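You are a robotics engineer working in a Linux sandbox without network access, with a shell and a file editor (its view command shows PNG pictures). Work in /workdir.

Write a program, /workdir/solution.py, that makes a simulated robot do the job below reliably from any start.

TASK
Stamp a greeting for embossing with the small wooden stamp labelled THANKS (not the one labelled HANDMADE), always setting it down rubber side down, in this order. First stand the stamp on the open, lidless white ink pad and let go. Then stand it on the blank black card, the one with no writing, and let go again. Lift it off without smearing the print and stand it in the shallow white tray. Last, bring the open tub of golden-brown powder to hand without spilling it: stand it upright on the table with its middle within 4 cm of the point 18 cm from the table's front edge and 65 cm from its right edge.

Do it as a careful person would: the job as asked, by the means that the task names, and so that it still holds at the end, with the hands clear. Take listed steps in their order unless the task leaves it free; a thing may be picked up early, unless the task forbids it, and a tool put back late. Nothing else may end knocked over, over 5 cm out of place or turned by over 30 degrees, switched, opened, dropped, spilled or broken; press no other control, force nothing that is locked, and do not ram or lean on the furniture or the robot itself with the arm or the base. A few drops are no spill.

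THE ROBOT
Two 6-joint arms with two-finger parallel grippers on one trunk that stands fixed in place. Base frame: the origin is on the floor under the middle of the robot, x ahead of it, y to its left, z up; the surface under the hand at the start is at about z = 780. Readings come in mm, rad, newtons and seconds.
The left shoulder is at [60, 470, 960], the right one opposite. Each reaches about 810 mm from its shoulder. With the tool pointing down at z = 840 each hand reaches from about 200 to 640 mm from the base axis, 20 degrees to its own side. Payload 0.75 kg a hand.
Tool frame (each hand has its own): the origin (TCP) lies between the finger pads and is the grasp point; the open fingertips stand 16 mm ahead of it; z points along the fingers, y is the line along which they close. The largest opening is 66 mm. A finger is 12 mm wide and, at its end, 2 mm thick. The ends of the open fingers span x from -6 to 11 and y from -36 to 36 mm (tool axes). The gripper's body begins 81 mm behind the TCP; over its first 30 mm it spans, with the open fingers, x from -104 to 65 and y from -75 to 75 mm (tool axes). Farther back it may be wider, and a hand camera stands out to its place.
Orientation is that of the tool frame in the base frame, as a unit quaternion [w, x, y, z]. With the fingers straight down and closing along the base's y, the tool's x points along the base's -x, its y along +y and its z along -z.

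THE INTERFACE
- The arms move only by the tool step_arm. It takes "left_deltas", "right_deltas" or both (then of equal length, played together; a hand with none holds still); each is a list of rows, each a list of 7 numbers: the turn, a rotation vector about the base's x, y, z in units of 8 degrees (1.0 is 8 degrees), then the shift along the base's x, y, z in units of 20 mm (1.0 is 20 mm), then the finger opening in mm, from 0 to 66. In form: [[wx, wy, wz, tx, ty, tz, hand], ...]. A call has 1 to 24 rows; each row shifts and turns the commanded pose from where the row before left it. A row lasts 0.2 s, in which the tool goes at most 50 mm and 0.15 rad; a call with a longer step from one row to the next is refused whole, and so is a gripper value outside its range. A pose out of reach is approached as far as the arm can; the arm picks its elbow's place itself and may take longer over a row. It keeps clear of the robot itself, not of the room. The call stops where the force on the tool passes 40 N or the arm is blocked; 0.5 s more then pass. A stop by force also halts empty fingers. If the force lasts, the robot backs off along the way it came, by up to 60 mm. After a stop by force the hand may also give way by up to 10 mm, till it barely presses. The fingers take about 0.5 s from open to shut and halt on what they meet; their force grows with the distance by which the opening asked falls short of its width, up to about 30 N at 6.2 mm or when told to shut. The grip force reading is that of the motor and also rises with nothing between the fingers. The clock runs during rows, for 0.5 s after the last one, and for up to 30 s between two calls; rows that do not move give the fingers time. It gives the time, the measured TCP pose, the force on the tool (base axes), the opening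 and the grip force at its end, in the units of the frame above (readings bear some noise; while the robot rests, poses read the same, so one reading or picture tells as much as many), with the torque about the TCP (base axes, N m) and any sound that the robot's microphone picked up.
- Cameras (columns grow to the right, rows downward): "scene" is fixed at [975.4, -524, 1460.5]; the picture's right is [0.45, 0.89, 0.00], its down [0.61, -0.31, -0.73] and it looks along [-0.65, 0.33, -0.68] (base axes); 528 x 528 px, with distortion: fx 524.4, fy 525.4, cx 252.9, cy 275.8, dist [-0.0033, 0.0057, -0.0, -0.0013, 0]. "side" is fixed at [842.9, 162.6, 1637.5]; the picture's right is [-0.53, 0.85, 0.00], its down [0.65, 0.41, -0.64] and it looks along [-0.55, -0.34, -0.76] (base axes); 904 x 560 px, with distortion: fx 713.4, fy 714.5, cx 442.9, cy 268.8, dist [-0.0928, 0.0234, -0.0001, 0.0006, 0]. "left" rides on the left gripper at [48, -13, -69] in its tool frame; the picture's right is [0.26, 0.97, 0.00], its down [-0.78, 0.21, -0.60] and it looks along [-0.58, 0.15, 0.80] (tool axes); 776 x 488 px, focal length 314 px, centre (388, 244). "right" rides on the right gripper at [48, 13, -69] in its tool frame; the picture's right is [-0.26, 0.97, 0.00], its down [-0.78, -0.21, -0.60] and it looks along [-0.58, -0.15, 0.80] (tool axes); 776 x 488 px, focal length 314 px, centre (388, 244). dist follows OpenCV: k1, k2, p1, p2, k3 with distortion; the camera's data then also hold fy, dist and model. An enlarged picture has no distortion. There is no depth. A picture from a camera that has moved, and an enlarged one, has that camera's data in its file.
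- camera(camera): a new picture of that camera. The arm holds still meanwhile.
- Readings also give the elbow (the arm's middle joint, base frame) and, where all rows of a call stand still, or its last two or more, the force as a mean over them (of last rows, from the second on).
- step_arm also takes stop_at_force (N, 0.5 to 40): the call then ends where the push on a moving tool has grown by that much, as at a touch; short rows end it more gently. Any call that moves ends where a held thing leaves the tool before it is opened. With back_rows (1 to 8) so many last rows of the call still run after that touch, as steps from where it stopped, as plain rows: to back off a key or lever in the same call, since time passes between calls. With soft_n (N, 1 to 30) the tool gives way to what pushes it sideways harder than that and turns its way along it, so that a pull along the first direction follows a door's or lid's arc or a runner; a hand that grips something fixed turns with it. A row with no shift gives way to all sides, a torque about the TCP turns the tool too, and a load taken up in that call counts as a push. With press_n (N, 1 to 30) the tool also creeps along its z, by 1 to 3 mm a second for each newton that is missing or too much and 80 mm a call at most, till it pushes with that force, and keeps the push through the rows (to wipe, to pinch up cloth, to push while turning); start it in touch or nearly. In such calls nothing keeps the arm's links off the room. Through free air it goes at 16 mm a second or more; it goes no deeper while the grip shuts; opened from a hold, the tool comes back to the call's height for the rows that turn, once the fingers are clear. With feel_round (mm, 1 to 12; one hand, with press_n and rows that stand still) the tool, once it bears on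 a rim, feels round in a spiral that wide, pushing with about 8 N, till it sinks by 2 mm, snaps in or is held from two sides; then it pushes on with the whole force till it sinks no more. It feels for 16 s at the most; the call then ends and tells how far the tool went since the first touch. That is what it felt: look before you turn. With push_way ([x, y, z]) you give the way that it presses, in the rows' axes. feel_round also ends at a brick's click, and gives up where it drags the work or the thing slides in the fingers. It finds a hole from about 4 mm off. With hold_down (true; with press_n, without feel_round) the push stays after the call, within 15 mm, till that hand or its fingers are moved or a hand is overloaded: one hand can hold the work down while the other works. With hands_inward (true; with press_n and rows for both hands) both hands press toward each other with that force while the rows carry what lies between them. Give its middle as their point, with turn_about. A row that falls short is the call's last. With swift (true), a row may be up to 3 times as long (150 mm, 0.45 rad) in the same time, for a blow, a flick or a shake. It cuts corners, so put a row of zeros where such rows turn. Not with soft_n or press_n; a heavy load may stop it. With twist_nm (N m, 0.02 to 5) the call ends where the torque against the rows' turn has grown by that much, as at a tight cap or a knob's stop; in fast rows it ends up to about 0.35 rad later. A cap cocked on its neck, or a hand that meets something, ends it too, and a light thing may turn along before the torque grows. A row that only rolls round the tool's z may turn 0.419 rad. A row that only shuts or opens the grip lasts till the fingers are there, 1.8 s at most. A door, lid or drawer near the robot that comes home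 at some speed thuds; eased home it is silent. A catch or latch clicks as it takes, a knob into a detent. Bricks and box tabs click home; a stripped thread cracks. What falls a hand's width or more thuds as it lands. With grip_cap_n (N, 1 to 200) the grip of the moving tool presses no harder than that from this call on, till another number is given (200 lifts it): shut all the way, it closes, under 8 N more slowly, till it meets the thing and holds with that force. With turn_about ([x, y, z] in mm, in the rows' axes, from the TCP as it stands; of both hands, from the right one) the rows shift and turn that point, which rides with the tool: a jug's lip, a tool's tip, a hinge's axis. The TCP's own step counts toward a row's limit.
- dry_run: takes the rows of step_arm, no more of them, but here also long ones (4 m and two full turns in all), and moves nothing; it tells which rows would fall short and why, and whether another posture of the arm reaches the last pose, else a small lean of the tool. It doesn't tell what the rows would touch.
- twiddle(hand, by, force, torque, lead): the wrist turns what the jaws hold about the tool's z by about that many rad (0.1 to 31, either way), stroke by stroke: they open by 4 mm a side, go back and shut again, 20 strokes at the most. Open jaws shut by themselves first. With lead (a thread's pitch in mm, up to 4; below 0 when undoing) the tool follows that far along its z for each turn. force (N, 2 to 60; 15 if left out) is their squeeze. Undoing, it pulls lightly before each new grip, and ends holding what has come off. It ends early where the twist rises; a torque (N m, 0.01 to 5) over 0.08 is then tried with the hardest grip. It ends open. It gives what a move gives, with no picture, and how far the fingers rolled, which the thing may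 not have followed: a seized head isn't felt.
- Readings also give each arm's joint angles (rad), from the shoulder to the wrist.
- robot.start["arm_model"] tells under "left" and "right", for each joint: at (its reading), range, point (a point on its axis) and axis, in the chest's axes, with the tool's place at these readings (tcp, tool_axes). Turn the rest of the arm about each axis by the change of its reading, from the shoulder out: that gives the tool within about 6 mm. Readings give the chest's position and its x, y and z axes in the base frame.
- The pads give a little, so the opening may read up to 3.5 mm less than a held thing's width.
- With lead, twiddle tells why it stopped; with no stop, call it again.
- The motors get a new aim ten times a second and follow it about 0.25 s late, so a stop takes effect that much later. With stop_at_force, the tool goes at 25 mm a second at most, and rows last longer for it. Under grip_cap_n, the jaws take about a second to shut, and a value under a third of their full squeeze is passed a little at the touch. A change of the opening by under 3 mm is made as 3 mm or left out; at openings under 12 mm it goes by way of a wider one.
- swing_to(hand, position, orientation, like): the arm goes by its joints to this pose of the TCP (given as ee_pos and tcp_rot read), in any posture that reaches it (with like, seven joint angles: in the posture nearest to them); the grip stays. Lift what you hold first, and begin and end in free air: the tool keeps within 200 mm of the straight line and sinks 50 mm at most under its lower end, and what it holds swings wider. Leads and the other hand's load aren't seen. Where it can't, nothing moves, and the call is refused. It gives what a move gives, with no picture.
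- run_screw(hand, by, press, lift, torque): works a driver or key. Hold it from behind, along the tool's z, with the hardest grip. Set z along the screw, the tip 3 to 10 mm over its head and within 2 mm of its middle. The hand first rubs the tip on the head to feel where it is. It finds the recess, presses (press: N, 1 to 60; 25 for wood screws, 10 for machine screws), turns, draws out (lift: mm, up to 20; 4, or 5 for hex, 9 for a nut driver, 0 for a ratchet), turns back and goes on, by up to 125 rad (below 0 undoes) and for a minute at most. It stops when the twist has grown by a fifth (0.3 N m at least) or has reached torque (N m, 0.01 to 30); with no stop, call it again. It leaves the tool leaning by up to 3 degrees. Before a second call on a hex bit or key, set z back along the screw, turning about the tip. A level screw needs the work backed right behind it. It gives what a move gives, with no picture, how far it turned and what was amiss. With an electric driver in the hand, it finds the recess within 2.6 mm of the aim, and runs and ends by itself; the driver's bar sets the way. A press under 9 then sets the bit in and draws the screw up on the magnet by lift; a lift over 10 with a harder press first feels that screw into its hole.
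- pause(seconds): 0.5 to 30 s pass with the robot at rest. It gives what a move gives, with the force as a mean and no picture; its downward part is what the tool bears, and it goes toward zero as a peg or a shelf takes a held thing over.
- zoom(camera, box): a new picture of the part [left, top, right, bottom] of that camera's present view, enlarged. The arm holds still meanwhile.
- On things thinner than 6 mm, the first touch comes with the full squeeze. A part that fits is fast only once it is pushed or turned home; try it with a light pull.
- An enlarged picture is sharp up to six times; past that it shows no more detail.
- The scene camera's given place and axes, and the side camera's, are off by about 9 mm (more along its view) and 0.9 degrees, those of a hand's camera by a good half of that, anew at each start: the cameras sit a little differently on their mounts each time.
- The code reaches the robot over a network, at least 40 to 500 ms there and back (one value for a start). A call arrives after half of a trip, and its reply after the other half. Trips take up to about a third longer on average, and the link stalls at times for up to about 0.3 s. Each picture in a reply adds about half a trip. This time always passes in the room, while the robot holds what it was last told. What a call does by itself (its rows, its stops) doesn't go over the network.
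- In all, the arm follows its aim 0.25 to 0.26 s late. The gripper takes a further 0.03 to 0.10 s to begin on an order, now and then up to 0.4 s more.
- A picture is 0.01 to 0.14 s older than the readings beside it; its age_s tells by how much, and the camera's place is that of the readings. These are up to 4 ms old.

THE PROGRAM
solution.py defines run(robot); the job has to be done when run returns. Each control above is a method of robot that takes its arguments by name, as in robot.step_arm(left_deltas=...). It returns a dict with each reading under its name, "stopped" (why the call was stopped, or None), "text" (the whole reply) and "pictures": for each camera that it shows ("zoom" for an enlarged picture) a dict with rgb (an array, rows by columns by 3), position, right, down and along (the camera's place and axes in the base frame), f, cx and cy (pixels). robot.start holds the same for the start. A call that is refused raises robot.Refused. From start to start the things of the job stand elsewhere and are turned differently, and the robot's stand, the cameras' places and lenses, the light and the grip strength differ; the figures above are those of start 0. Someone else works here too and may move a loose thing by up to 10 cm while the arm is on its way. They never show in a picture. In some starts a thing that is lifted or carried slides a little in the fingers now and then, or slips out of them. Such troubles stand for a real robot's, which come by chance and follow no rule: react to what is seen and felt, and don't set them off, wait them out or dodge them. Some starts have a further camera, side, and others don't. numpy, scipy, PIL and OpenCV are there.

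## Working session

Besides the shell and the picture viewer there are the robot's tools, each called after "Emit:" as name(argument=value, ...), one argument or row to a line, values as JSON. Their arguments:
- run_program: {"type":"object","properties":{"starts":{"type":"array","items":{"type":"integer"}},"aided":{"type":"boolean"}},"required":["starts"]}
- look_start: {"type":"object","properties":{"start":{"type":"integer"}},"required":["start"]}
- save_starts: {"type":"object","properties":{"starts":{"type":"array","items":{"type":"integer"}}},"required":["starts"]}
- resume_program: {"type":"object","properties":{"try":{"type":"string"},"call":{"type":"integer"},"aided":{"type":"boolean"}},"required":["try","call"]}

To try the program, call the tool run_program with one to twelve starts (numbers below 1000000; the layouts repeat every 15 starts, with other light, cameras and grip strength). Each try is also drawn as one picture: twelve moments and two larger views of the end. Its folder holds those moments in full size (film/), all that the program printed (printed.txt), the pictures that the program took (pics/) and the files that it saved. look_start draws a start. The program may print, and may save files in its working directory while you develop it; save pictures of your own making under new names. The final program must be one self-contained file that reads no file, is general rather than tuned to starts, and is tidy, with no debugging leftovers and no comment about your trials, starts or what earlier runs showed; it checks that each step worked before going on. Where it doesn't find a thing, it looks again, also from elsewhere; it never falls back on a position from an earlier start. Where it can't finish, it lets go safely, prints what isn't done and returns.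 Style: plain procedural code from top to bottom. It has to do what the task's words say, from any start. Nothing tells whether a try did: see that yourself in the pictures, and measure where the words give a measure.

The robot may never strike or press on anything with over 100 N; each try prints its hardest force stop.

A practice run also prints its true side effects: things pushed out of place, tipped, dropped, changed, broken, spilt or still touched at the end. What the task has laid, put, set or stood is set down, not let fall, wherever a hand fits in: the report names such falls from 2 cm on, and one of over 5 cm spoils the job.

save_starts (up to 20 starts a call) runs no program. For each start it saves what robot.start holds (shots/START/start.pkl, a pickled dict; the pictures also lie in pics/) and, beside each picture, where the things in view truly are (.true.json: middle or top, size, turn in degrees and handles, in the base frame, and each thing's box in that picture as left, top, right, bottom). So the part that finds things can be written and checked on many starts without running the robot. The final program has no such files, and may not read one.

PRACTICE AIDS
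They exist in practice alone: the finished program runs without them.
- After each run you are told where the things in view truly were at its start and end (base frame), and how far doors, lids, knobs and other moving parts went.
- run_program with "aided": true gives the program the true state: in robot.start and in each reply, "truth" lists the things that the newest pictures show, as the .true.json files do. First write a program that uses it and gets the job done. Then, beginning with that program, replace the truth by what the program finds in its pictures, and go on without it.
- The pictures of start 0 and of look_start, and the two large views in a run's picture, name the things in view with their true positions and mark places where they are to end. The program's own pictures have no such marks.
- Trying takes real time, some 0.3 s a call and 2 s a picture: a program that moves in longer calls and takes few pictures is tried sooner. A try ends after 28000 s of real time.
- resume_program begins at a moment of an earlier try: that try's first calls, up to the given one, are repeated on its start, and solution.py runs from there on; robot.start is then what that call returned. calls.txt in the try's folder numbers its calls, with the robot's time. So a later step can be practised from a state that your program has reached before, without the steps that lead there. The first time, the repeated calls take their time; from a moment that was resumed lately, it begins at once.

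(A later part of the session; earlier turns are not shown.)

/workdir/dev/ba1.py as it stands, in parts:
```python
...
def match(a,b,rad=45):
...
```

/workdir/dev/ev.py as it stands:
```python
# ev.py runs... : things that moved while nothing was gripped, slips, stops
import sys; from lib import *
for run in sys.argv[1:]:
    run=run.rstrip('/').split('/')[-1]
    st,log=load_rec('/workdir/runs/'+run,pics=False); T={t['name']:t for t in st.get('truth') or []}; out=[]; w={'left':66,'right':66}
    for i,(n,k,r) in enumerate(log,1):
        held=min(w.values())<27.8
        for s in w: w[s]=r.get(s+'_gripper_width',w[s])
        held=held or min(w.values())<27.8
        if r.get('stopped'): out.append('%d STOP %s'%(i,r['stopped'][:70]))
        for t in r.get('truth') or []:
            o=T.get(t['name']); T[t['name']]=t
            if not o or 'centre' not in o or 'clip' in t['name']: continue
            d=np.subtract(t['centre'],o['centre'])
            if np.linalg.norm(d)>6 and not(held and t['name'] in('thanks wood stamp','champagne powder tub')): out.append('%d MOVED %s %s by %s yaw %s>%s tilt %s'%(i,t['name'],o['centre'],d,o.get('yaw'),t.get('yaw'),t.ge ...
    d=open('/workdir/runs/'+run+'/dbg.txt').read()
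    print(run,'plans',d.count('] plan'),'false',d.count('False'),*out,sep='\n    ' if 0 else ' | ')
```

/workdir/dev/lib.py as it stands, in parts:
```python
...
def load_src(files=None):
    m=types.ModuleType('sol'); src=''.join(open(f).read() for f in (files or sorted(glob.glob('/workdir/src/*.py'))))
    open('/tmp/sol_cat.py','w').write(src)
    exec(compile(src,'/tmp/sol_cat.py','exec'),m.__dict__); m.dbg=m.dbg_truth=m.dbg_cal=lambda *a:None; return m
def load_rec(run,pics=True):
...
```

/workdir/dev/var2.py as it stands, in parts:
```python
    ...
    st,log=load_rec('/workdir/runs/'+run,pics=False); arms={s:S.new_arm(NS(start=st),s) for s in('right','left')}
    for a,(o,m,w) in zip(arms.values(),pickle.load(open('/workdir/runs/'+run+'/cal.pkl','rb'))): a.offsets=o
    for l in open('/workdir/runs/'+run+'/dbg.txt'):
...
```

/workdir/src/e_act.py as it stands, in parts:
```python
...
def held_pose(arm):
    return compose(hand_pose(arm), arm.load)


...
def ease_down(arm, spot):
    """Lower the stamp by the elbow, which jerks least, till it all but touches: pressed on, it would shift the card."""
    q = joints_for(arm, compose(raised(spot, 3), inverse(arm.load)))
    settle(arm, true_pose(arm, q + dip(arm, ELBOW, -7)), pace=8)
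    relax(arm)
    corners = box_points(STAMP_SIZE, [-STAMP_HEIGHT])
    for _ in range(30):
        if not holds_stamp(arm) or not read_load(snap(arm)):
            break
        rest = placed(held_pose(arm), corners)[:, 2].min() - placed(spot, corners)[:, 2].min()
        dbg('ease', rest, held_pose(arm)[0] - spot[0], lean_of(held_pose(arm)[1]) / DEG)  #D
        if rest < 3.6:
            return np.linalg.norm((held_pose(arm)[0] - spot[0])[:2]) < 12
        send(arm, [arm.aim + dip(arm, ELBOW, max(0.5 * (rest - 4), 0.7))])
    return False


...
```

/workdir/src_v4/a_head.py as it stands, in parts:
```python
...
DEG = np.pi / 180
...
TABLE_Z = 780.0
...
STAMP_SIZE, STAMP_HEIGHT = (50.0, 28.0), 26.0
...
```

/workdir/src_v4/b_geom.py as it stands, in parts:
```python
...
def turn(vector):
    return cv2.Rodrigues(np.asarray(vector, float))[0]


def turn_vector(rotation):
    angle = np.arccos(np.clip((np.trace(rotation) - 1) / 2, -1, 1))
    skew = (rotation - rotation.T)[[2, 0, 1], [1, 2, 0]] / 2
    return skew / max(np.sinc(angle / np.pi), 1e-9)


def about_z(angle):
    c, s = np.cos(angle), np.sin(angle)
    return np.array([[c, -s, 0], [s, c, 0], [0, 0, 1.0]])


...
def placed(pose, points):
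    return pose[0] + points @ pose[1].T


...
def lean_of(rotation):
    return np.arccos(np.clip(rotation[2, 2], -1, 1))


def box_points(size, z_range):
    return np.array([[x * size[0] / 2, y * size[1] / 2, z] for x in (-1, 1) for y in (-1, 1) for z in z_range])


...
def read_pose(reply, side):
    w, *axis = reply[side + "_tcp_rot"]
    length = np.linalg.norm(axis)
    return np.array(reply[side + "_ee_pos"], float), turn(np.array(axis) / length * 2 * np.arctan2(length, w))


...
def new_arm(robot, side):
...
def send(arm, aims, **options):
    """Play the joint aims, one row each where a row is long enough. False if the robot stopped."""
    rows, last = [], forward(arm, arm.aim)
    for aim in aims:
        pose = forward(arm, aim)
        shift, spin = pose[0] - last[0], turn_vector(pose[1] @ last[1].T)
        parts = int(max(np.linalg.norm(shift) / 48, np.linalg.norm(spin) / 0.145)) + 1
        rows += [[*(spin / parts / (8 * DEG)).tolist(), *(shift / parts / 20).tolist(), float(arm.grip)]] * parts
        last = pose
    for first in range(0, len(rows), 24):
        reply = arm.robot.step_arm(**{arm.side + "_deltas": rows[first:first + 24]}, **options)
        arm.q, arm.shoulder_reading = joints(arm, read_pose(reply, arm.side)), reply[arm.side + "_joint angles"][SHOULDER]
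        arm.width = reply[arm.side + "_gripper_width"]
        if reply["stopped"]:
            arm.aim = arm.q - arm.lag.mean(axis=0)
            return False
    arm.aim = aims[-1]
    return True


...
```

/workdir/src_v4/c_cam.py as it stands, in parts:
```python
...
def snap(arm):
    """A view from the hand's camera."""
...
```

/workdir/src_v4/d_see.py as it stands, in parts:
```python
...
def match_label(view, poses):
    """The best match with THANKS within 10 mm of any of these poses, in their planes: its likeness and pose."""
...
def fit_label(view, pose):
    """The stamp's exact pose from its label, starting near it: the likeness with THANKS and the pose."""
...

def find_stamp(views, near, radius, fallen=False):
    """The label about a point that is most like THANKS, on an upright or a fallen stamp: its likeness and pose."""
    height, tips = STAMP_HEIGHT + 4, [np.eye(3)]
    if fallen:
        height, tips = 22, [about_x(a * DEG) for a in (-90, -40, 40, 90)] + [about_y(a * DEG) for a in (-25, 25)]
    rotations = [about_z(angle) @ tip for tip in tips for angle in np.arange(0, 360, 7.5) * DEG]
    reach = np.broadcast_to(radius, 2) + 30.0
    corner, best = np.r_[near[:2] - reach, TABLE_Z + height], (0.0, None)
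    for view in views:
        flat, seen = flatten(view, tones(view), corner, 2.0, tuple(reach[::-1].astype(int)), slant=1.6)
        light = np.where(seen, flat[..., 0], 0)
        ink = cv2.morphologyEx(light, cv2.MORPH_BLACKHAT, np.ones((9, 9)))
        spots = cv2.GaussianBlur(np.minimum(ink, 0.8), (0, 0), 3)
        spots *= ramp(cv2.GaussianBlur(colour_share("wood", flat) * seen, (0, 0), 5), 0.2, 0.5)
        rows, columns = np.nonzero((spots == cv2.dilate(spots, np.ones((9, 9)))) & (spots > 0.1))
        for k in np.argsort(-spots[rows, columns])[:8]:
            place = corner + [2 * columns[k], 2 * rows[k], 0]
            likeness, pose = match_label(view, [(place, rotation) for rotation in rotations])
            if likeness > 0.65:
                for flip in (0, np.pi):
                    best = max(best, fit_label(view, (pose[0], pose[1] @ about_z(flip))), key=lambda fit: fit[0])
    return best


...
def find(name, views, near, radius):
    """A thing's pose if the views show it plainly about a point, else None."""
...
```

```bash
cd /workdir; grep -v "find stamp False" runs/025_start12/dbg.txt | sed 's/np.float64//g' | cut -c1-170 | sed -n 20,150p
```

```text
[64 t=134] # rolled TRUE [399.0, -233.0, 805.0] -62.0 66
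[67 t=140] # toppled TRUE [387.0, -239.0, 794.0] -56.0 90
[70 t=142] find stamp True 0.0 None
[72 t=145] find stamp True 0.0 None
[75 t=148] find stamp True 0.0 None
[79 t=154] find stamp True 0.0 None
[82 t=157] find stamp True 0.0 None
[85 t=160] find stamp True 0.0 None
[89 t=166] seek True
[89 t=166] plan pad 1.84 ('right', 78, 16, 50.0)
[94 t=174] label 0.677 [ 395.78 -234.95  778.03] -60.421 86.873
[94 t=174] # delivered False TRUE [387.0, -239.0, 794.0] -56.0 90
[98 t=179] label 0.689 [ 475.55 -178.79  676.93] -124.401 40.398
[98 t=179] # released TRUE [387.0, -239.0, 794.0] -56.0 90
[101 t=183] find stamp True 0.733 (array([ 313.72, -138.9 ,  828.28]), (-123.84349891894261), (97.99521824082076))
[103 t=191] find stamp True 0.743 (array([ 299.3 , -135.02,  823.93]), (156.70394797209306), (93.98477203054759))
[105 t=198] find stamp True 0.706 (array([ 371.26, -246.63,  812.76]), (-46.70436272242808), (54.79767169173892))
[107 t=204] find stamp True 0.943 (array([ 371.99, -244.16,  792.21]), (-158.06780785267821), (90.33058179361649))
[109 t=210] find pad 0.973 0.895 [276. -78. 795.] 8.5
[109 t=210] plan table inf None
[109 t=210] plan table 1.782 ('right', 34, 90, 66.0)
[112 t=218] centre [  7.39 -25.    58.02] -2.131
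[113 t=220] centre [  8.56 -23.22  21.91] -1.442
[114 t=222] centre [ 11.41 -18.88  22.05] -1.364
[115 t=223] centre [  7.93 -18.34  22.39] -1.429
[116 t=225] centre [  5.3  -14.96  23.35] -1.017
[117 t=227] centre [  3.5  -14.9   22.62] -0.608
[118 t=228] centre [  1.07 -11.64  23.27] -0.163
[119 t=230] centre [ 0.92 -9.76 23.71] -0.157
[120 t=232] centre [ 0.76 -8.17 23.81] 0.215
[121 t=233] centre [-2.98 -4.68 22.53] 0.483
[122 t=234] centre [-0.19 -3.66 23.01] 0.84
[123 t=236] STOPPED stopped in row 5 (right hand): the force on the tool passed its limit at 46 N (the readings are from after the stop); the commanded pose is now the me
[123 t=236] # delivered False TRUE [393.0, -245.0, 798.0] -57.0 79
[127 t=240] label 0.743 [ 377.81 -249.12  752.66] -88.26 87.526
[127 t=240] # released TRUE [388.0, -247.0, 794.0] -56.0 90
[129 t=243] find stamp True 0.721 (array([ 280.68, -134.61,  820.62]), (-80.23785906165767), (97.09374618112733))
[131 t=250] find stamp True 0.938 (array([ 373.45, -252.89,  791.06]), (47.289146097118305), (90.40965008321741))
[133 t=258] find pad 0.96 1.0 [276. -78. 795.] 8.5
[133 t=258] plan table inf None
[133 t=258] plan table 1.73 ('right', 33, 90, 66.0)
[136 t=266] centre [ 1.79  3.2  61.06] 0.571
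[137 t=268] centre [ 2.97  0.44 20.16] 0.091
[138 t=269] centre [ 1.18 -1.   -0.19] -0.434
[139 t=271] centre [ 1.22  1.95 -1.39] -0.076
[140 t=272] centre [ 0.62  0.13 -1.73] -0.077
[150 t=282] slack 9
[150 t=282] poised -0.786 1.384
[151 t=284] light 49.8
[153 t=287] VAR 0
[153 t=287] # grasped 49.0 TRUE [391.0, -245.0, 803.0] -57.0 91
[154 t=287] label 0.972 [ 374.88 -250.75  802.42] 103.624 91.246
[154 t=287] slid [-0.8   2.52  1.27] [-0.56  0.03 -1.24] 49.0
[159 t=297] label 0.967 [ 387.44 -254.29  822.11] 71.439 94.026
[159 t=297] slid [-0.01  0.    0.01] [ 0.11 -0.05  0.16] 49.0
[165 t=307] touch -0.126 short 1.606
[166 t=309] touch -0.919 short 4.812
[167 t=310] # delivered True TRUE [413.0, -254.0, 794.0] -120.0 90
[171 t=315] label 0.944 [ 396.59 -245.73  793.27] -15.729 90.15
[171 t=315] # released TRUE [413.0, -254.0, 794.0] -119.0 90
[174 t=319] find stamp True 0.718 (array([ 420.07, -271.41,  776.64]), (76.34527447927243), (47.14056412681412))
[176 t=325] find stamp True 0.952 (array([ 396.66, -245.97,  794.66]), (-101.03115588192068), (40.959406660483694))
[178 t=330] find pad 0.954 1.0 [274. -78. 795.] 8.5
[178 t=330] plan pad 1.119 ('right', 79, 0, 50.0)
[182 t=337] label 0.717 [ 388.86 -227.72  780.41] -129.017 13.686
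[182 t=337] # delivered False TRUE [413.0, -254.0, 794.0] -119.0 90
[186 t=342] label 0.722 [ 403.51 -239.59  780.6 ] -139.437 41.795
[186 t=342] # released TRUE [413.0, -254.0, 794.0] -119.0 90
[190 t=349] find stamp True 0.695 (array([ 419.21, -253.46,  817.36]), (-28.658055339072636), (92.63434722409544))
[192 t=356] find stamp True 0.941 (array([ 397.61, -245.51,  792.46]), (-85.99725375111723), (49.86716199739366))
[194 t=362] find pad 0.963 1.0 [276. -78. 795.] 8.5
[194 t=362] plan pad 2.237 ('right', -86, 16, 50.0)
[199 t=372] label 0.724 [ 384.86 -237.07  769.74] -165.552 81.783
[199 t=372] # delivered False TRUE [413.0, -254.0, 794.0] -119.0 90
[203 t=377] label 0.662 [ 381.35 -252.73  769.52] -148.987 76.174
[203 t=377] # released TRUE [413.0, -254.0, 794.0] -119.0 90
[206 t=383] find stamp True 0.684 (array([ 419.1 , -269.75,  782.69]), (-115.54399968048679), (48.92173467938669))
[208 t=388] find stamp True 0.948 (array([ 396.55, -245.87,  794.29]), (-102.27534863877271), (40.72373677228962))
[210 t=395] find pad 0.958 1.0 [276. -78. 795.] 8.5
[210 t=395] plan pad 1.112 ('right', 78, 0, 50.0)
[214 t=402] label 0.723 [ 388.76 -228.13  778.57] -126.653 12.786
[214 t=402] # delivered False TRUE [413.0, -254.0, 794.0] -119.0 90
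[218 t=407] label 0.657 [ 410.   -267.32  795.77] -124.992 61.689
[218 t=407] # released TRUE [413.0, -254.0, 794.0] -119.0 90
[222 t=414] find stamp True 0.69 (array([ 387.54, -252.05,  832.88]), (-91.4770108013129), (48.82452666139896))
[224 t=421] find stamp True 0.946 (array([ 398.02, -245.75,  792.2 ]), (136.81031773783553), (90.39300807176568))
[226 t=427] find pad 0.968 1.0 [276. -78. 795.] 8.5
[226 t=427] plan table 1.219 ('right', -29, 46, 66.0)
[229 t=435] centre [ 19.92 -30.24  72.21] -0.112
[230 t=438] centre [ 14.49 -21.4   29.22] -0.024
[231 t=440] centre [ 13.83 -16.6   26.01] 0.339
[232 t=442] centre [ 14.87 -14.89  23.99] 0.434
[233 t=444] centre [ 19.26 -17.93  23.88] 0.696
[234 t=446] centre [ 16.18 -17.15  23.78] 0.971
[235 t=448] centre [ 14.03 -16.74  23.68] 0.449
[236 t=450] centre [ 13.9  -15.44  23.46] -0.119
[237 t=452] centre [ 13.43 -14.19  23.24] -0.644
[238 t=454] centre [ 13.05 -16.49  23.95] -0.509
[239 t=456] centre [  5.01 -10.17  26.23] 0.945
[240 t=457] centre [ 6.63 -6.33 23.54] 1.564
[241 t=459] centre [ 5.9  -6.17 23.48] 1.614
[242 t=461] centre [ 7.49 -5.51  0.8 ] 0.979
[243 t=462] centre [ 4.26 -5.31 -0.99] 1.08
[244 t=464] centre [ 6.98 -1.52 -4.12] 0.86
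[245 t=466] centre [ 3.07 -4.48  0.77] 0.859
[246 t=467] centre [ 6.33 -2.84 -0.56] 0.95
[247 t=469] centre [ 9.52 -3.87 -0.73] 0.96
[248 t=471] centre [ 1.03 -5.47  2.24] 0.917
[249 t=472] centre [ 1.28 -1.58  2.04] 1.118
[253 t=476] slack 3
[253 t=476] poised -0.922 0.747
[254 t=478] light 51.1
[256 t=481] VAR 0
[256 t=481] # grasped 49.2 TRUE [418.0, -249.0, 804.0] -120.0 90
[257 t=481] label 0.994 [ 401.9  -240.64  803.19] 143.425 90.84
[257 t=481] slid [-2.17 -0.75 -0.03] [ 0.06 -1.32 -4.55] 49.2
[265 t=500] label 0.996 [ 390.7  -232.2   838.28] -120.521 16.763
[265 t=500] slid [-0.33 -1.58 -2.32] [ 2.44 -1.29 -1.2 ] 49.0
[269 t=512] touch 4.808 short 1.15
[270 t=514] touch 4.304 short 4.646
[271 t=515] # delivered False TRUE [400.0, -207.0, 808.0] -112.0 29
[272 t=515] label 0.996 [ 391.75 -209.99  820.24] -113.997 28.613
[272 t=515] slid [-0.05 -0.43 -0.95] [ 2.05 -0.84  0.46] 49.0
[273 t=517] touch 4.748 short -0.292
[274 t=519] touch 3.343 short 2.595
[275 t=520] touch 2.445 short 5.697
[276 t=523] MOVED champagne powder tub [602.0, -197.0, 807.0] -17.0 [607.0, -190.0, 807.0] -19.0
[280 t=527] label 0.448 [ 409.6  -197.7   818.98] -102.758 25.708
[280 t=527] # released TRUE [449.0, -168.0, 794.0] -104.0 90
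[284 t=536] find stamp True 0.775 (array([ 429.91, -152.97,  808.08]), (106.15493484076498), (65.59835179968921))
[286 t=541] find stamp True 0.724 (array([ 416.76, -170.64,  814.38]), (78.70271882378677), (39.53657206540249))
```

```bash
cd /workdir; for s in 3 5 9; do echo == $s; grep -E "plan|# |STOP|MOVED" runs/025_start$s/dbg.txt | cut -c1-150; done; cd dev; python3 ev.py 025_start12 | tr '|' '\n' | cut -c1-150
```

```text
== 3
[47 t=98] plan pad 1.543 ('right', -19, 0, 50.0)
[52 t=106] # delivered False TRUE [422.0, -393.0, 793.0] -22.0 0
[56 t=111] # released TRUE [422.0, -393.0, 793.0] -22.0 0
[63 t=122] plan pad 1.555 ('right', -22, 0, 50.0)
[90 t=150] # grasped 26.9 TRUE [425.0, -393.0, 800.0] -22.0 1
[102 t=169] # delivered True TRUE [370.0, -175.0, 808.0] 85.0 1
[106 t=174] # released TRUE [369.0, -175.0, 808.0] 85.0 0
== 5
[60 t=134] # grasped 49.0 TRUE [495.0, -235.0, 800.0] -15.0 0
[64 t=147] # rolled TRUE [495.0, -232.0, 804.0] -15.0 65
[67 t=153] # toppled TRUE [490.0, -247.0, 794.0] -15.0 90
[74 t=174] plan table 1.771 ('right', 75, 46, 66.0)
[88 t=199] # grasped 49.0 TRUE [492.0, -246.0, 803.0] -16.0 91
[99 t=220] # delivered True TRUE [446.0, -298.0, 794.0] -30.0 4
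[103 t=226] # released TRUE [446.0, -298.0, 793.0] -29.0 0
[106 t=231] plan pad 0.895 ('right', -30, 0, 50.0)
[133 t=271] # grasped 26.9 TRUE [448.0, -297.0, 801.0] -29.0 1
[143 t=288] # delivered True TRUE [287.0, -325.0, 808.0] -2.0 0
[147 t=293] # released TRUE [287.0, -325.0, 808.0] -2.0 0
== 9
[66 t=130] # grasped 48.9 TRUE [523.0, -159.0, 802.0] -143.0 1
[70 t=142] # rolled TRUE [520.0, -165.0, 805.0] -128.0 66
[73 t=147] # toppled TRUE [514.0, -159.0, 794.0] -136.0 90
[78 t=157] plan table 1.32 ('right', -45, 46, 66.0)
[95 t=184] # grasped 49.1 TRUE [516.0, -157.0, 803.0] -135.0 90
[108 t=206] # delivered True TRUE [492.0, -152.0, 794.0] -150.0 5
[112 t=211] # released TRUE [492.0, -153.0, 793.0] -152.0 0
[115 t=217] plan pad 0.79 ('right', 29, 0, 50.0)
[119 t=222] # delivered False TRUE [429.0, -195.0, 793.0] -152.0 0
[123 t=227] # released TRUE [429.0, -195.0, 793.0] -152.0 0
[130 t=242] plan pad 0.791 ('right', 29, 0, 50.0)
[145 t=263] # grasped 26.9 TRUE [431.0, -194.0, 801.0] -151.0 1
[155 t=278] # delivered True TRUE [333.0, -195.0, 808.0] -144.0 0
[159 t=283] # released TRUE [333.0, -196.0, 808.0] -144.0 0
025_start12 
 plans 
 10 
 false 
 51 
 59 MOVED thanks wood stamp [396.0, -236.0, 793.0] by [3. 2. 7.] yaw -78.0>-78.0 tilt 1 
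 61 MOVED thanks wood stamp [399.0, -234.0, 801.0] by [-2. -1. 20.] yaw -78.0>-78.0 tilt 1 
 62 MOVED thanks wood stamp [397.0, -235.0, 821.0] by [ 16. -10.  -2.] yaw -78.0>-69.0 tilt 33 
 63 MOVED thanks wood stamp [413.0, -245.0, 819.0] by [-11.  14.   4.] yaw -69.0>-62.0 tilt 66 
 64 MOVED thanks wood stamp [402.0, -231.0, 823.0] by [ -3.  -2. -18.] yaw -62.0>-62.0 tilt 66 
 65 MOVED thanks wood stamp [399.0, -233.0, 805.0] by [-12.  -6. -11.] yaw -62.0>-56.0 tilt 90 
 123 STOP stopped in row 5 (right hand): the force on the tool passed its limit  
 123 MOVED thanks wood stamp [388.0, -245.0, 794.0] by [5. 0. 4.] yaw -57.0>-57.0 tilt 79 
 152 MOVED thanks wood stamp [388.0, -247.0, 794.0] by [3. 2. 9.] yaw -57.0>-57.0 tilt 91 
 155 MOVED thanks wood stamp [391.0, -245.0, 803.0] by [-3. -3. 19.] yaw -57.0>-57.0 tilt 90 
 157 MOVED thanks wood stamp [389.0, -246.0, 827.0] by [ 8. -9. -2.] yaw -58.0>-89.0 tilt 93 
 158 MOVED thanks wood stamp [397.0, -255.0, 825.0] by [ 6. -8. -1.] yaw -89.0>-120.0 tilt 94 
 160 MOVED thanks wood stamp [404.0, -263.0, 824.0] by [  6.   1. -20.] yaw -120.0>-120.0 tilt 93 
 165 MOVED thanks wood stamp [410.0, -255.0, 801.0] by [-1. -1. -6.] yaw -120.0>-120.0 tilt 90 
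 255 MOVED thanks wood stamp [415.0, -252.0, 795.0] by [3. 3. 9.] yaw -119.0>-120.0 tilt 90 
 258 MOVED thanks wood stamp [418.0, -249.0, 804.0] by [-2. -1. 35.] yaw -120.0>-121.0 tilt 90 
 259 MOVED thanks wood stamp [416.0, -250.0, 839.0] by [ 7. 14. -1.] yaw -121.0>-119.0 tilt 61 
 260 MOVED thanks wood stamp [423.0, -236.0, 838.0] by [-9. 11.  4.] yaw -119.0>-118.0 tilt 37 
 261 MOVED thanks wood stamp [414.0, -225.0, 842.0] by [ -7. -12.  -8.] yaw -118.0>-122.0 tilt 20 
 266 MOVED thanks wood stamp [399.0, -232.0, 826.0] by [  0.   2. -23.] yaw -119.0>-118.0 tilt 17 
 267 MOVED thanks wood stamp [399.0, -230.0, 803.0] by [-4.  6. -4.] yaw -118.0>-117.0 tilt 16 
 268 MOVED thanks wood stamp [395.0, -224.0, 799.0] by [ 2. -4.  6.] yaw -117.0>-116.0 tilt 16 
 269 MOVED thanks wood stamp [397.0, -228.0, 805.0] by [-2. -1. -6.] yaw -116.0>-116.0 tilt 15 
 271 MOVED thanks wood stamp [396.0, -229.0, 799.0] by [ 4. 22.  9.] yaw -116.0>-112.0 tilt 29 
 273 MOVED thanks wood stamp [400.0, -207.0, 809.0] by [ 0. -1. -7.] yaw -112.0>-114.0 tilt 28 
 276 MOVED thanks wood stamp [400.0, -207.0, 801.0] by [ 5. 19. 12.] yaw -114.0>-110.0 tilt 41 
 277 MOVED thanks wood stamp [405.0, -188.0, 813.0] by [ 36.  11. -19.] yaw -110.0>-106.0 tilt 90 
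 277 MOVED champagne powder tub [602.0, -197.0, 807.0] by [5. 7. 0.] yaw -17.0>-19.0 tilt 0 
 279 MOVED thanks wood stamp [441.0, -176.0, 794.0] by [8. 8. 0.] yaw -106.0>-104.0 tilt 90 
 308 MOVED thanks wood stamp [449.0, -168.0, 794.0] by [2. 7. 8.] yaw -104.0>-104.0 tilt 90 
 309 MOVED thanks wood stamp [451.0, -161.0, 802.0] by [-4.  6.  3.] yaw -104.0>168.0 tilt 90 
 316 STOP stopped in row 3 (right hand): the force on the tool passed its limit 
```

```bash
cd /workdir/dev; sed 's/np.float64//g' ../runs/025_start12/dbg.txt | cut -c1-170 | sed -n 20,38p; python3 - <<'E'
from lib import *
S=load_src()
st,log=load_rec('/workdir/runs/025_start12',pics=False)
cmd=S.read_pose(st,'right')
for i,(n,k,r) in enumerate(log[:124],1):
    if n=='step_arm' and 'right_deltas' in k:
        for row in np.array(k['right_deltas']):
            cmd=cmd[0]+row[3:6]*20, S.turn(row[:3]*8*S.DEG)@cmd[1]
        p=S.read_pose(r,'right')
        if r['stopped']: cmd=p
        if i>58: print(i,len(k['right_deltas']),'%.0f'%r['time'],'pos',p[0].round(),'err',(p[0]-cmd[0]).round(),(S.turn_vector(p[1]@cmd[1].T)/S.DEG).round(),'q',np.array(r['right_joint angles'])[[0,1,3,4,5,6]],'F',np.round(r['right_wrist_force']),[l[:150] for l in r['text'].split('\n')[:1]])
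E
```

```text
[60 t=122] # grasped 49.0 TRUE [399.0, -234.0, 801.0] -78.0 1
[64 t=134] # rolled TRUE [399.0, -233.0, 805.0] -62.0 66
[67 t=140] # toppled TRUE [387.0, -239.0, 794.0] -56.0 90
[70 t=142] find stamp False 0.0 None
[70 t=142] find stamp True 0.0 None
[72 t=145] find stamp False 0.0 None
[72 t=145] find stamp True 0.0 None
[75 t=148] find stamp False 0.0 None
[75 t=148] find stamp True 0.0 None
[79 t=154] find stamp False 0.0 None
[79 t=154] find stamp True 0.0 None
[82 t=157] find stamp False 0.0 None
[82 t=157] find stamp True 0.0 None
[85 t=160] find stamp False 0.0 None
[85 t=160] find stamp True 0.0 None
[89 t=166] find stamp False 0.927 (array([ 378.99, -247.23,  788.45]), (-101.92552931269206), (46.90835986639772))
[89 t=166] seek True
[89 t=166] plan pad 1.84 ('right', 78, 16, 50.0)
[94 t=174] label 0.677 [ 395.78 -234.95  778.03] -60.421 86.873
59 4 121 pos [ 406. -232.  814.] err [ -6.  -4. -13.] [-1.  1. -0.] q [0.54 0.63 1.51 0.13 1.3  0.25] F [13.  7. -7.] ['time: 120.7']
60 1 122 pos [ 407. -232.  815.] err [ -6.  -4. -12.] [-1.  1. -0.] q [0.54 0.63 1.51 0.13 1.3  0.25] F [13.  8. -6.] ['time: 122.1']
61 5 124 pos [ 405. -232.  834.] err [ -7.  -5. -15.] [-1.  2. -0.] q [0.54 0.6  1.49 0.13 1.36 0.25] F [ -4.  -1. -10.] ['time: 123.9']
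62 18 128 pos [ 412. -246.  836.] err [-4. -3. -9.] [-1.  1.  0.] q [ 0.59  0.3   2.   -0.08  0.61  0.27] F [14.  9. -5.] ['time: 128.3']
63 18 133 pos [ 394. -240.  835.] err [ 1. -0.  6.] [ 0. -0.  0.] q [ 0.67  0.22  2.44 -2.71  0.35  2.85] F [5. 1. 7.] ['time: 132.7']
64 4 134 pos [ 391. -242.  817.] err [ 0. -0.  5.] [ 0. -0. -0.] q [ 0.68  0.28  2.44 -2.75  0.39  2.9 ] F [5. 3. 6.] ['time: 134.2']
65 1 136 pos [ 391. -242.  817.] err [-5. -3. -4.] [-1.  1.  0.] q [ 0.67  0.28  2.44 -2.76  0.39  2.91] F [-1.  1. -6.] ['time: 135.6']
66 1 138 pos [ 391. -242.  817.] err [-5. -3. -4.] [-1.  1.  0.] q [ 0.67  0.28  2.44 -2.76  0.39  2.91] F [3. 1. 2.] ['time: 137.6']
67 8 140 pos [ 361. -257.  856.] err [-1. -2. -2.] [-0.  0.  0.] q [ 0.7   0.06  2.56 -2.62  0.32  2.78] F [ 10.   8. -10.] ['time: 140.0']
68 3 141 pos [ 361. -254.  881.] err [-6. -5. -8.] [-1.  1. -0.] q [ 0.7  -0.03  2.54 -2.39  0.23  2.54] F [-2.  0. -9.] ['time: 141.3']
69 12 142 pos [ 362. -250.  886.] err [-13. -16. -60.] [ 28. -46.  -8.] q [ 0.7  -0.04  2.48 -1.89  0.14  2.03] F [-3.  3. -5.] ['time: 142.5']
71 16 145 pos [ 366. -249.  880.] err [ 71. -22. -67.] [ 33. -73.  -3.] q [ 0.8   0.2   2.67 -2.73  0.96  3.06] F [5. 2. 7.] ['time: 145.2']
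73 24 147 pos [ 366. -250.  879.] err [-93. -12. -72.] [ 36. -71.  -8.] q [ 0.8   0.22  2.68 -2.73  0.99  3.06] F [ 2.  1. 10.] ['time: 146.6']
74 1 148 pos [ 366. -249.  879.] err [-93. -12. -72.] [ 37. -71.  -8.] q [ 0.81  0.22  2.68 -2.73  1.    3.06] F [ 2. -0.  7.] ['time: 147.5']
76 24 150 pos [ 290. -285.  837.] err [67. 56. 21.] [-56. -15.  77.] q [ 1.38  0.55  2.43 -1.37  1.33  2.81] F [  0. -10.   8.] ['time: 149.9']
77 24 152 pos [ 374. -244.  872.] err [-16.  81. -71.] [ 18. -85.  28.] q [ 0.67  0.54  2.66 -3.06  1.55  2.67] F [ -8.  -4. -13.] ['time: 152.4']
78 4 154 pos [ 372. -248.  880.] err [ -9.  95. -72.] [ 25. -90.  30.] q [ 0.66  0.41  2.69 -3.06  1.36  2.68] F [  4.   5. -17.] ['time: 153.6']
80 24 155 pos [ 372. -236.  882.] err [-25. -94. -62.] [ 37. -75.  10.] q [ 0.68  0.57  2.64 -3.06  1.65  2.64] F [-3. -4. 11.] ['time: 155.1']
81 5 157 pos [ 355. -222.  889.] err [-24. -94. -69.] [ 38. -73.  12.] q [ 0.8   0.21  2.67 -2.91  0.99  2.58] F [  5.   3. -15.] ['time: 156.9']
83 24 159 pos [ 357. -242.  888.] err [ 58.  87. -68.] [ 44. -87.  12.] q [ 0.7   0.58  2.69 -3.06  1.74  2.61] F [-2.  1. 11.] ['time: 158.7']
84 3 160 pos [ 348. -252.  886.] err [ 59.  87. -75.] [ 44. -87.  13.] q [ 0.7   0.49  2.76 -3.05  1.61  2.61] F [  3.   3. -19.] ['time: 160.1']
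86 24 161 pos [ 346. -251.  886.] err [-45.  -9. -34.] [128.  79.  -6.] q [ 0.7   0.48  2.76 -3.06  1.6   2.6 ] F [  2.   5. -11.] ['time: 161.4']
87 24 163 pos [ 348. -251.  893.] err [-44. -65. -49.] [ 34. -28.   2.] q [ 0.74  0.5   2.75 -2.97  1.67  3.06] F [-2. -4. 11.] ['time: 163.0']
88 12 166 pos [ 245. -181.  909.] err [-44. -67. -57.] [ 21. -35. -17.] q [ 1.17 -0.14  2.38 -0.61  0.53  1.25] F [-0. -5. -9.] ['time: 166.2']
90 20 169 pos [ 222. -223.  877.] err [-163.   -8.   -7.] [ 80. -55. -50.] q [ 1.61  0.13  2.71 -1.73  1.05  3.05] F [2. 5. 7.] ['time: 168.9']
91 24 170 pos [ 221. -223.  877.] err [-52. -72.  10.] [ 32. -40. -30.] q [ 1.61  0.13  2.72 -1.73  1.06  3.06] F [2. 3. 6.] ['time: 170.0']
92 11 173 pos [ 333. -294.  848.] err [-55. -77.   7.] [ 48. -33. -13.] q [ 0.66 -0.04  2.59 -1.47  0.14  1.17] F [-11.  -5.   1.] ['time: 172.9']
93 1 174 pos [ 333. -294.  848.] err [-55. -76.   7.] [ 48. -33. -13.] q [ 0.66 -0.04  2.59 -1.44  0.14  1.14] F [-10.  -6.   2.] ['time: 174.1']
95 8 176 pos [ 337. -293.  850.] err [-38.   5. -14.] [2. 3. 5.] q [ 0.65 -0.04  2.59 -1.73  0.13  1.44] F [ 5.  4. -1.] ['time: 175.6']
96 1 176 pos [ 337. -293.  850.] err [-39.   5. -15.] [2. 2. 5.] q [ 0.65 -0.04  2.59 -1.74  0.13  1.44] F [4. 3. 1.] ['time: 176.5']
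97 7 179 pos [ 298. -302.  892.] err [-38.   4. -18.] [2. 3. 5.] q [ 0.69 -0.32  2.65 -0.49  0.25  0.23] F [12.  7. -6.] ['time: 178.7']
99 11 182 pos [ 345. -239.  942.] err [-42.   4. -17.] [4. 4. 1.] q [ 0.61  0.22  1.71  0.14  1.41 -0.45] F [-14.  -8.  -3.] ['time: 182.2']
100 1 183 pos [ 345. -239.  942.] err [-42.   4. -18.] [4. 4. 1.] q [ 0.61  0.22  1.71  0.14  1.42 -0.45] F [-14.  -8.  -4.] ['time: 183.4']
102 5 191 pos [ 264. -234.  949.] err [-38.   3. -22.] [3. 6. 1.] q [ 0.77  0.04  1.93  0.13  1.36 -0.42] F [12. 10.  1.] ['time: 191.0']
104 10 198 pos [ 428. -246.  937.] err [-42.   4. -19.] [3. 5. 1.] q [ 0.52  0.43  1.4   0.05  1.51 -0.76] F [-17.  -9.  -4.] ['time: 198.3']
106 7 204 pos [ 354. -347.  950.] err [-39.   6. -23.] [4. 6. 2.] q [ 0.37  0.04  1.9   0.05  1.36 -0.74] F [16.  7.  1.] ['time: 203.7']
108 13 210 pos [242. -58. 929.] err [-39.   1. -19.] [3. 5. 1.] q [ 1.09  0.46  1.38  0.15  1.44 -0.08] F [ -9. -19.  -4.] ['time: 209.7']
110 11 215 pos [ 380. -221.  878.] err [-43.   4. -29.] [4. 3. 3.] q [ 0.59  0.27  1.85  0.19  0.97 -0.17] F [15.  9. -2.] ['time: 215.0']
111 4 217 pos [ 383. -220.  865.] err [-42.   1. -18.] [5. 2. 2.] q [ 0.59  0.3   1.85  0.18  0.94 -0.17] F [-13.  -9.  -1.] ['time: 216.6']
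112 1 218 pos [ 383. -220.  865.] err [-42.   1. -18.] [5. 2. 2.] q [ 0.59  0.3   1.85  0.18  0.94 -0.17] F [-12.  -9.  -0.] ['time: 217.6']
113 7 220 pos [ 384. -217.  829.] err [-38.   7.  -7.] [6. 1. 2.] q [ 0.59  0.38  1.88  0.19  0.83 -0.17] F [ 3.  2. 19.] ['time: 219.7']
114 6 222 pos [ 388. -218.  829.] err [-40.   6. -12.] [6. 1. 2.] q [ 0.59  0.39  1.87  0.18  0.83 -0.16] F [-12.  -5.   7.] ['time: 221.7']
115 5 223 pos [ 386. -220.  829.] err [-38.   6. -21.] [5. 2. 2.] q [ 0.59  0.38  1.87  0.17  0.84 -0.15] F [12.  8. -1.] ['time: 223.4']
116 5 225 pos [ 386. -224.  829.] err [-43.   1. -25.] [5. 3. 2.] q [ 0.59  0.38  1.88  0.15  0.85 -0.13] F [-1.  0. -5.] ['time: 225.2']
117 5 227 pos [ 384. -225.  828.] err [-41.   4. -14.] [6. 2. 2.] q [ 0.59  0.38  1.87  0.14  0.86 -0.12] F [-12.  -8.   5.] ['time: 226.9']
118 4 228 pos [ 384. -229.  828.] err [-43.   2. -27.] [4. 3. 2.] q [ 0.59  0.38  1.87  0.12  0.87 -0.1 ] F [ 2.  2. -7.] ['time: 228.5']
119 4 230 pos [ 385. -230.  828.] err [-43.   2. -28.] [4. 3. 2.] q [ 0.59  0.38  1.87  0.11  0.87 -0.1 ] F [ 6.  4. -6.] ['time: 230.1']
120 4 232 pos [ 386. -231.  828.] err [-44.   2. -28.] [4. 3. 2.] q [ 0.59  0.38  1.87  0.1   0.87 -0.08] F [ 7.  4. -5.] ['time: 231.7']
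121 3 233 pos [ 385. -236.  826.] err [-41.   2. -25.] [4. 3. 2.] q [ 0.59  0.38  1.88  0.08  0.88 -0.07] F [ 8.  5. -5.] ['time: 233.0']
122 3 234 pos [ 387. -235.  827.] err [-43.   2. -17.] [5. 2. 2.] q [ 0.59  0.38  1.87  0.08  0.87 -0.06] F [-13.  -9.   2.] ['time: 234.5']
123 5 236 pos [ 396. -234.  827.] err [0. 0. 0.] [0. 0. 0.] q [ 0.59  0.38  1.87  0.06  0.83 -0.05] F [-0. -1.  3.] ['time: 236.1']
124 1 237 pos [ 396. -233.  827.] err [-0.  0.  0.] [ 0.  0. -0.] q [ 0.59  0.38  1.87  0.07  0.83 -0.05] F [-1. -1. -0.] ['time: 237.0']
```

```bash
cd /workdir/dev; python3 - <<'E'
from lib import *
import re,collections
S=load_src()
st,log=load_rec('/workdir/runs/025_start12',pics=False)
for i in (68,69,71,88,92): print(i,{k:v for k,v in log[i-1][2].items() if k in('stopped',)},[l for l in log[i-1][2]['text'].split('\n') if not re.match(r'(left|right)_|chest|time|truth',l)],list(log[i-1][2].keys()))
print(log[68][2]['text'][:1500])
odd=collections.Counter(); worst=[]
for run in sorted(glob.glob('/workdir/runs/0[12]*_start*')):
    try: st,log=load_rec(run,pics=False)
    except Exception: continue
    cmd={s:S.read_pose(st,s) for s in('left','right')}; w=(0,0,0); q5=9; q4=0
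    for i,(n,k,r) in enumerate(log,1):
        if n!='step_arm': continue
        for l in r['text'].split('\n'):
            if not re.match(r'(left|right)_|chest|time|truth',l): odd[(re.sub(r'[-\d.]+','#',l)[:110])]+=1
        for s in cmd:
            if s+'_deltas' in k:
                for row in np.array(k[s+'_deltas']): cmd[s]=cmd[s][0]+row[3:6]*20, S.turn(row[:3]*8*S.DEG)@cmd[s][1]
                p=S.read_pose(r,s)
                if r['stopped']: cmd[s]=p
                w=max(w,(round(np.linalg.norm(p[0]-cmd[s][0])),round(np.linalg.norm(S.turn_vector(p[1]@cmd[s][1].T))/S.DEG,1),i))
                q5=min(q5,r[s+'_joint angles'][5]); q4=max(q4,abs(r[s+'_joint angles'][4]))
    worst.append((run.split('/')[-1],w,q5,q4))
for w in worst: print(w)
for k,v in odd.most_common(): print(v,k)
E
```

```text
68 {'stopped': None} ["right joints allow a turn about the tool's z of: [0.524, -5.585]"] ['stopped', 'text', 'time', 'left_ee_pos', 'left_tcp_rot', 'left_wrist_force', 'left_mean force', 'left_ft_torque', 'left_gripper_width', 'left_finger_force', 'left_joint angles', 'left_elbow', 'right_ee_pos', 'right_tcp_rot', 'right_wrist_force', 'right_mean force', 'right_ft_torque', 'right_gripper_width', 'right_finger_force', 'right_joint angles', 'right_elbow', "right joints allow a turn about the tool's z of", 'chest position', 'chest axes', 'truth', 'pictures']
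69 {'stopped': None} ["right hand out of reach, approached as far as the arm can: row 1 (row 1: the arm can't take that pose from this posture; short by 3.0 mm and 0.035 rad)", "right joints allow a turn about the tool's z of: [1.047, -5.061]"] ['stopped', 'text', 'time', 'left_ee_pos', 'left_tcp_rot', 'left_wrist_force', 'left_ft_torque', 'left_gripper_width', 'left_finger_force', 'left_joint angles', 'left_elbow', 'right_ee_pos', 'right_tcp_rot', 'right_wrist_force', 'right_ft_torque', 'right_gripper_width', 'right_finger_force', 'right_joint angles', 'right_elbow', 'right hand out of reach, approached as far as the arm can', "right joints allow a turn about the tool's z of", 'chest position', 'chest axes', 'truth', 'pictures']
71 {'stopped': None} ['right hand out of reach, approached as far as the arm can: row 4 (row 4: joint 6 at its end (1 is at the shoulder); short by 9.0 mm and 0.14 rad)', "right joints allow a turn about the tool's z of: [0.0, -6.109]"] ['stopped', 'text', 'time', 'left_ee_pos', 'left_tcp_rot', 'left_wrist_force', 'left_ft_torque', 'left_gripper_width', 'left_finger_force', 'left_joint angles', 'left_elbow', 'right_ee_pos', 'right_tcp_rot', 'right_wrist_force', 'right_ft_torque', 'right_gripper_width', 'right_finger_force', 'right_joint angles', 'right_elbow', 'right hand out of reach, approached as far as the arm can', "right joints allow a turn about the tool's z of", 'chest position', 'chest axes', 'truth', 'pictures']
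88 {'stopped': None} ["right joints allow a turn about the tool's z of: [1.745, -4.189]"] ['stopped', 'text', 'time', 'left_ee_pos', 'left_tcp_rot', 'left_wrist_force', 'left_mean force', 'left_ft_torque', 'left_gripper_width', 'left_finger_force', 'left_joint angles', 'left_elbow', 'right_ee_pos', 'right_tcp_rot', 'right_wrist_force', 'right_mean force', 'right_ft_torque', 'right_gripper_width', 'right_finger_force', 'right_joint angles', 'right_elbow', "right joints allow a turn about the tool's z of", 'chest position', 'chest axes', 'truth', 'pictures']
92 {'stopped': None} ["right joints allow a turn about the tool's z of: [1.92, -4.189]"] ['stopped', 'text', 'time', 'left_ee_pos', 'left_tcp_rot', 'left_wrist_force', 'left_mean force', 'left_ft_torque', 'left_gripper_width', 'left_finger_force', 'left_joint angles', 'left_elbow', 'right_ee_pos', 'right_tcp_rot', 'right_wrist_force', 'right_mean force', 'right_ft_torque', 'right_gripper_width', 'right_finger_force', 'right_joint angles', 'right_elbow', "right joints allow a turn about the tool's z of", 'chest position', 'chest axes', 'truth', 'pictures']
time: 142.5
left_ee_pos: [336.8, 422.4, 1031.2]
left_tcp_rot: [0.032, 0.005, 0.999, 0.008]
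left_wrist_force: [3.2, -0.5, 0.3]
left_ft_torque: [0.0, -0.01, 0.02]
left_gripper_width: 65.9
left_finger_force: 0.0
left_joint angles: [0.19, -0.291, 0.0, 1.976, -0.028, 1.398, 0.183]
left_elbow: [31.0, 475.1, 1264.0]
right_ee_pos: [362.5, -249.5, 886.2]
right_tcp_rot: [0.355, -0.232, 0.901, 0.093]
right_wrist_force: [-3.2, 3.2, -4.6]
right_ft_torque: [-0.19, -0.31, -0.24]
right_gripper_width: 65.9
right_finger_force: 0.1
right_joint angles: [0.698, -0.042, 0.0, 2.485, -1.885, 0.136, 2.032]
right_elbow: [95.9, -439.9, 1262.0]
right hand out of reach, approached as far as the arm can: row 1 (row 1: the arm can't take that pose from this posture; short by 3.0 mm and 0.035 rad)
right joints allow a turn about the tool's z of: [1.047, -5.061]
chest position: [0.1, 0.1, 960.0]
chest axes: [[1.0, 0.0, 0.0], [0.0, 1.0, 0.0], [0.0, 0.0, 1.0]]
('010_start0', (26, np.float64(3.5), 96), 0.504, 0.915)
('010_start4', (25, np.float64(4.2), 146), 0.641, 0.738)
('011_start0', (27, np.float64(4.2), 266), 0.602, 0.698)
('011_start4', (29, np.float64(3.2), 151), 0.414, 0.562)
('012_start1', (25, np.float64(4.1), 158), 0.635, 0.241)
('012_start11', (34, np.float64(3.9), 193), 0.644, 0.51)
('012_start2', (37, np.float64(2.8), 151), 0.586, 0.588)
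('012_start3', (36, np.float64(3.3), 172), 0.565, 0.646)
('012_start5', (29, np.float64(3.4), 172), 0.602, 0.243)
('012_start6', (29, np.float64(2.8), 189), 0.611, 0.405)
('012_start7', (35, np.float64(3.0), 148), 0.656, 0.452)
('012_start9', (34, np.float64(3.4), 175), 0.553, 1.079)
('013_start0', (28, np.float64(3.2), 174), 0.667, 0.298)
('013_start10', (38, np.float64(3.4), 176), 0.428, 1.021)
('013_start11', (35, np.float64(3.7), 183), 0.642, 0.576)
('013_start12', (30, np.float64(2.7), 178), 0.59, 0.241)
('013_start13', (32, np.float64(2.5), 163), 0.641, 0.478)
('013_start4', (30, np.float64(2.5), 188), 0.607, 0.848)
('013_start8', (30, np.float64(4.0), 173), 0.646, 0.412)
('013_start9', (41, np.float64(4.3), 187), 0.578, 1.07)
('014_start14', (14, np.float64(1.8), 23), 0.752, 0.241)
('014_start16', (30, np.float64(3.4), 118), 0.536, 0.574)
('014_start18', (36, np.float64(3.4), 245), 0.625, 0.616)
('014_start24', (40, np.float64(4.2), 214), 0.504, 1.087)
('015_start16', (26, np.float64(4.4), 382), 0.443, 0.73)
('015_start4', (30, np.float64(4.2), 318), 0.424, 0.646)
('015_start8', (26, np.float64(3.5), 305), 0.593, 0.712)
('016_start16', (28, np.float64(2.8), 139), 0.719, 0.702)
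('016_start4', (32, np.float64(2.6), 501), 0.555, 0.709)
('017_start16', (29, np.float64(2.7), 465), 0.354, 0.705)
('017_start8', (29, np.float64(3.4), 782), 0.482, 0.911)
('020_start16', (27, np.float64(3.5), 734), 0.349, 1.093)
('020_start8', (27, np.float64(3.4), 748), 0.497, 0.703)
('021_start16', (28, np.float64(2.8), 395), 0.386, 0.768)
('021_start8', (27, np.float64(2.6), 580), 0.497, 0.726)
('022_start27', (31, np.float64(2.7), 760), 0.702, 0.777)
('022_start8', (28, np.float64(3.6), 783), 0.473, 0.733)
('023_start1', (19, np.float64(2.6), 124), 0.74, 1.016)
('023_start12', (18, np.float64(1.9), 61), 0.3, 2.473)
('023_start8', (21, np.float64(3.5), 85), 0.316, 2.307)
('024_start30', (32, np.float64(3.5), 192), 0.658, 0.283)
('024_start31', (27, np.float64(3.4), 130), 0.665, 0.326)
('024_start32', (37, np.float64(2.9), 210), 0.438, 0.92)
('024_start33', (35, np.float64(3.1), 188), 0.442, 0.813)
('024_start34', (35, np.float64(3.0), 193), 0.6, 0.878)
('024_start35', (25, np.float64(2.9), 65), 0.592, 0.241)
('024_start36', (31, np.float64(3.2), 184), 0.602, 0.403)
('024_start37', (33, np.float64(3.0), 181), 0.654, 0.463)
('025_start12', (164, np.float64(109.8), 90), 0.133, 3.063)
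('025_start3', (17, np.float64(2.4), 107), 0.745, 0.295)
('025_start5', (24, np.float64(3.0), 59), 0.724, 1.232)
('025_start9', (28, np.float64(2.8), 67), 0.745, 0.873)
8723 right joints allow a turn about the tool's z of: [#, #]
4527 left joints allow a turn about the tool's z of: [#, #]
534 stops so far: #, the hardest at # N
16 stopped in row # (right hand): the held thing left the tool; the commanded pose is now the measured one
10 right hand out of reach, approached as far as the arm can: row # (row #: joint # at its end (# is at the shoul
7 stopped in row # (left hand): the held thing left the tool; the commanded pose is now the measured one
4 stopped in row # (right hand): the force on the tool passed its limit at # N (the readings are from after the 
2 stopped in row # (left hand): the force on the tool passed its limit at # N (the readings are from after the s
2 right hand out of reach, approached as far as the arm can: row # (row #: the arm can't take that pose from thi
1 heard: thud
1 right hand out of reach, approached as far as the arm can: row # (row #: the arm would meet the robot's body; 
```

```bash
cd /workdir; python3 - <<'E'
p='src/b_geom.py'; s=open(p).read()
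s=s.replace('''        if reply["stopped"]:
''','''        if reply["stopped"] or "out of reach" in reply["text"]:
''').replace('''one row each where a row is long enough. False if the robot stopped."""''','''one row each where a row is long enough. False if the arm stopped or fell short."""''')
open(p,'w').write(s)
p='src/d_see.py'; s=open(p).read()
s=s.replace('''    rotations = [about_z(angle) @ tip for tip in tips for angle in np.arange(0, 360, 7.5) * DEG]
''','')
s=s.replace('''            likeness, pose = match_label(view, [(place, rotation) for rotation in rotations])
            if likeness > 0.65:
                for flip in (0, np.pi):
                    best = max(best, fit_label(view, (pose[0], pose[1] @ about_z(flip))), key=lambda fit: fit[0])
    return best
''','''            matches = [match_label(view, [(place, about_z(a * DEG) @ tip) for a in np.arange(0, 360, 7.5)]) for tip in tips]
            fits = [fit_label(view, (pose[0], pose[1] @ about_z(flip)))
                    for likeness, pose in matches if likeness > 0.65 for flip in (0, np.pi)]
            best = max([best] + [fit for fit in fits if lowest_point(fit[1]) > TABLE_Z - 10], key=lambda fit: fit[0])
    return best
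''')
s=s.replace('''def find_stamp(''','''def lowest_point(stamp):
    return placed(stamp, box_points(STAMP_SIZE, (0, -STAMP_HEIGHT)))[:, 2].min()


def find_stamp(''')
open(p,'w').write(s)
p='src/e_act.py'; s=open(p).read()
s=s.replace('''    corners = box_points(STAMP_SIZE, [-STAMP_HEIGHT])
    for _ in range(30):''','''    for _ in range(30):''').replace('''placed(held_pose(arm), corners)[:, 2].min() - placed(spot, corners)[:, 2].min()''','''lowest_point(held_pose(arm)) - lowest_point(spot)''')
open(p,'w').write(s)
E
cat > dev/fallen.py <<'E'
# replay of the pictures taken while the stamp lay on its side
import sys,time; from lib import *
S=load_src()
for run in sys.argv[1:]:
    run='/workdir/runs/'+run; st,log=load_rec(run); cal=pickle.load(open(run+'/cal.pkl','rb'))
    class R: start=st
    arms={s:S.new_arm(R,s) for s in('right','left')}
    for a,(o,m,w) in zip(arms.values(),cal): a.offsets,a.mount,a.wood=o,m,w
    T={}
    for i,(n,k,r) in enumerate(log,1):
        for t in r.get('truth') or []: T[t['name']]=t
        t=T.get('thanks wood stamp')
        if n=='camera' and t and t.get('tilt',0)>60 and r[k['camera']+'_gripper_width']>60 and r[k['camera']+'_ee_pos'][2]>890:
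            a=arms[k['camera']]; a.robot=types.SimpleNamespace(camera=lambda **k:r); a.width=r[a.side+'_gripper_width']
            v=S.snap(a); t0=time.time(); p=S.find('stamp',[v],np.array(t['centre'],float),160)
            print(run[-12:],i,t['centre'],t['yaw'],t['tilt'],'->',p and (S.placed(p,np.array([0,0,-13.])).round(),round(np.arctan2(p[1][1,0],p[1][0,0])/S.DEG),round(S.lean_of(p[1])/S.DEG)),'%.1fs'%(time.time()-t0),flush=True)
E
cd dev; timeout 570 python3 fallen.py 025_start12 025_start5 025_start9 023_start8
```

```text
Traceback (most recent call last):
  File "/workdir/dev/fallen.py", line 13, in <module>
    if n=='camera' and t and t.get('tilt',0)>60 and r[k['camera']+'_gripper_width']>60 and r[k['camera']+'_ee_pos'][2]>890:
                                                    ~^^^^^^^^^^^^^^^^^^^^^^^^^^^^^^
KeyError: 'right_gripper_width'
```

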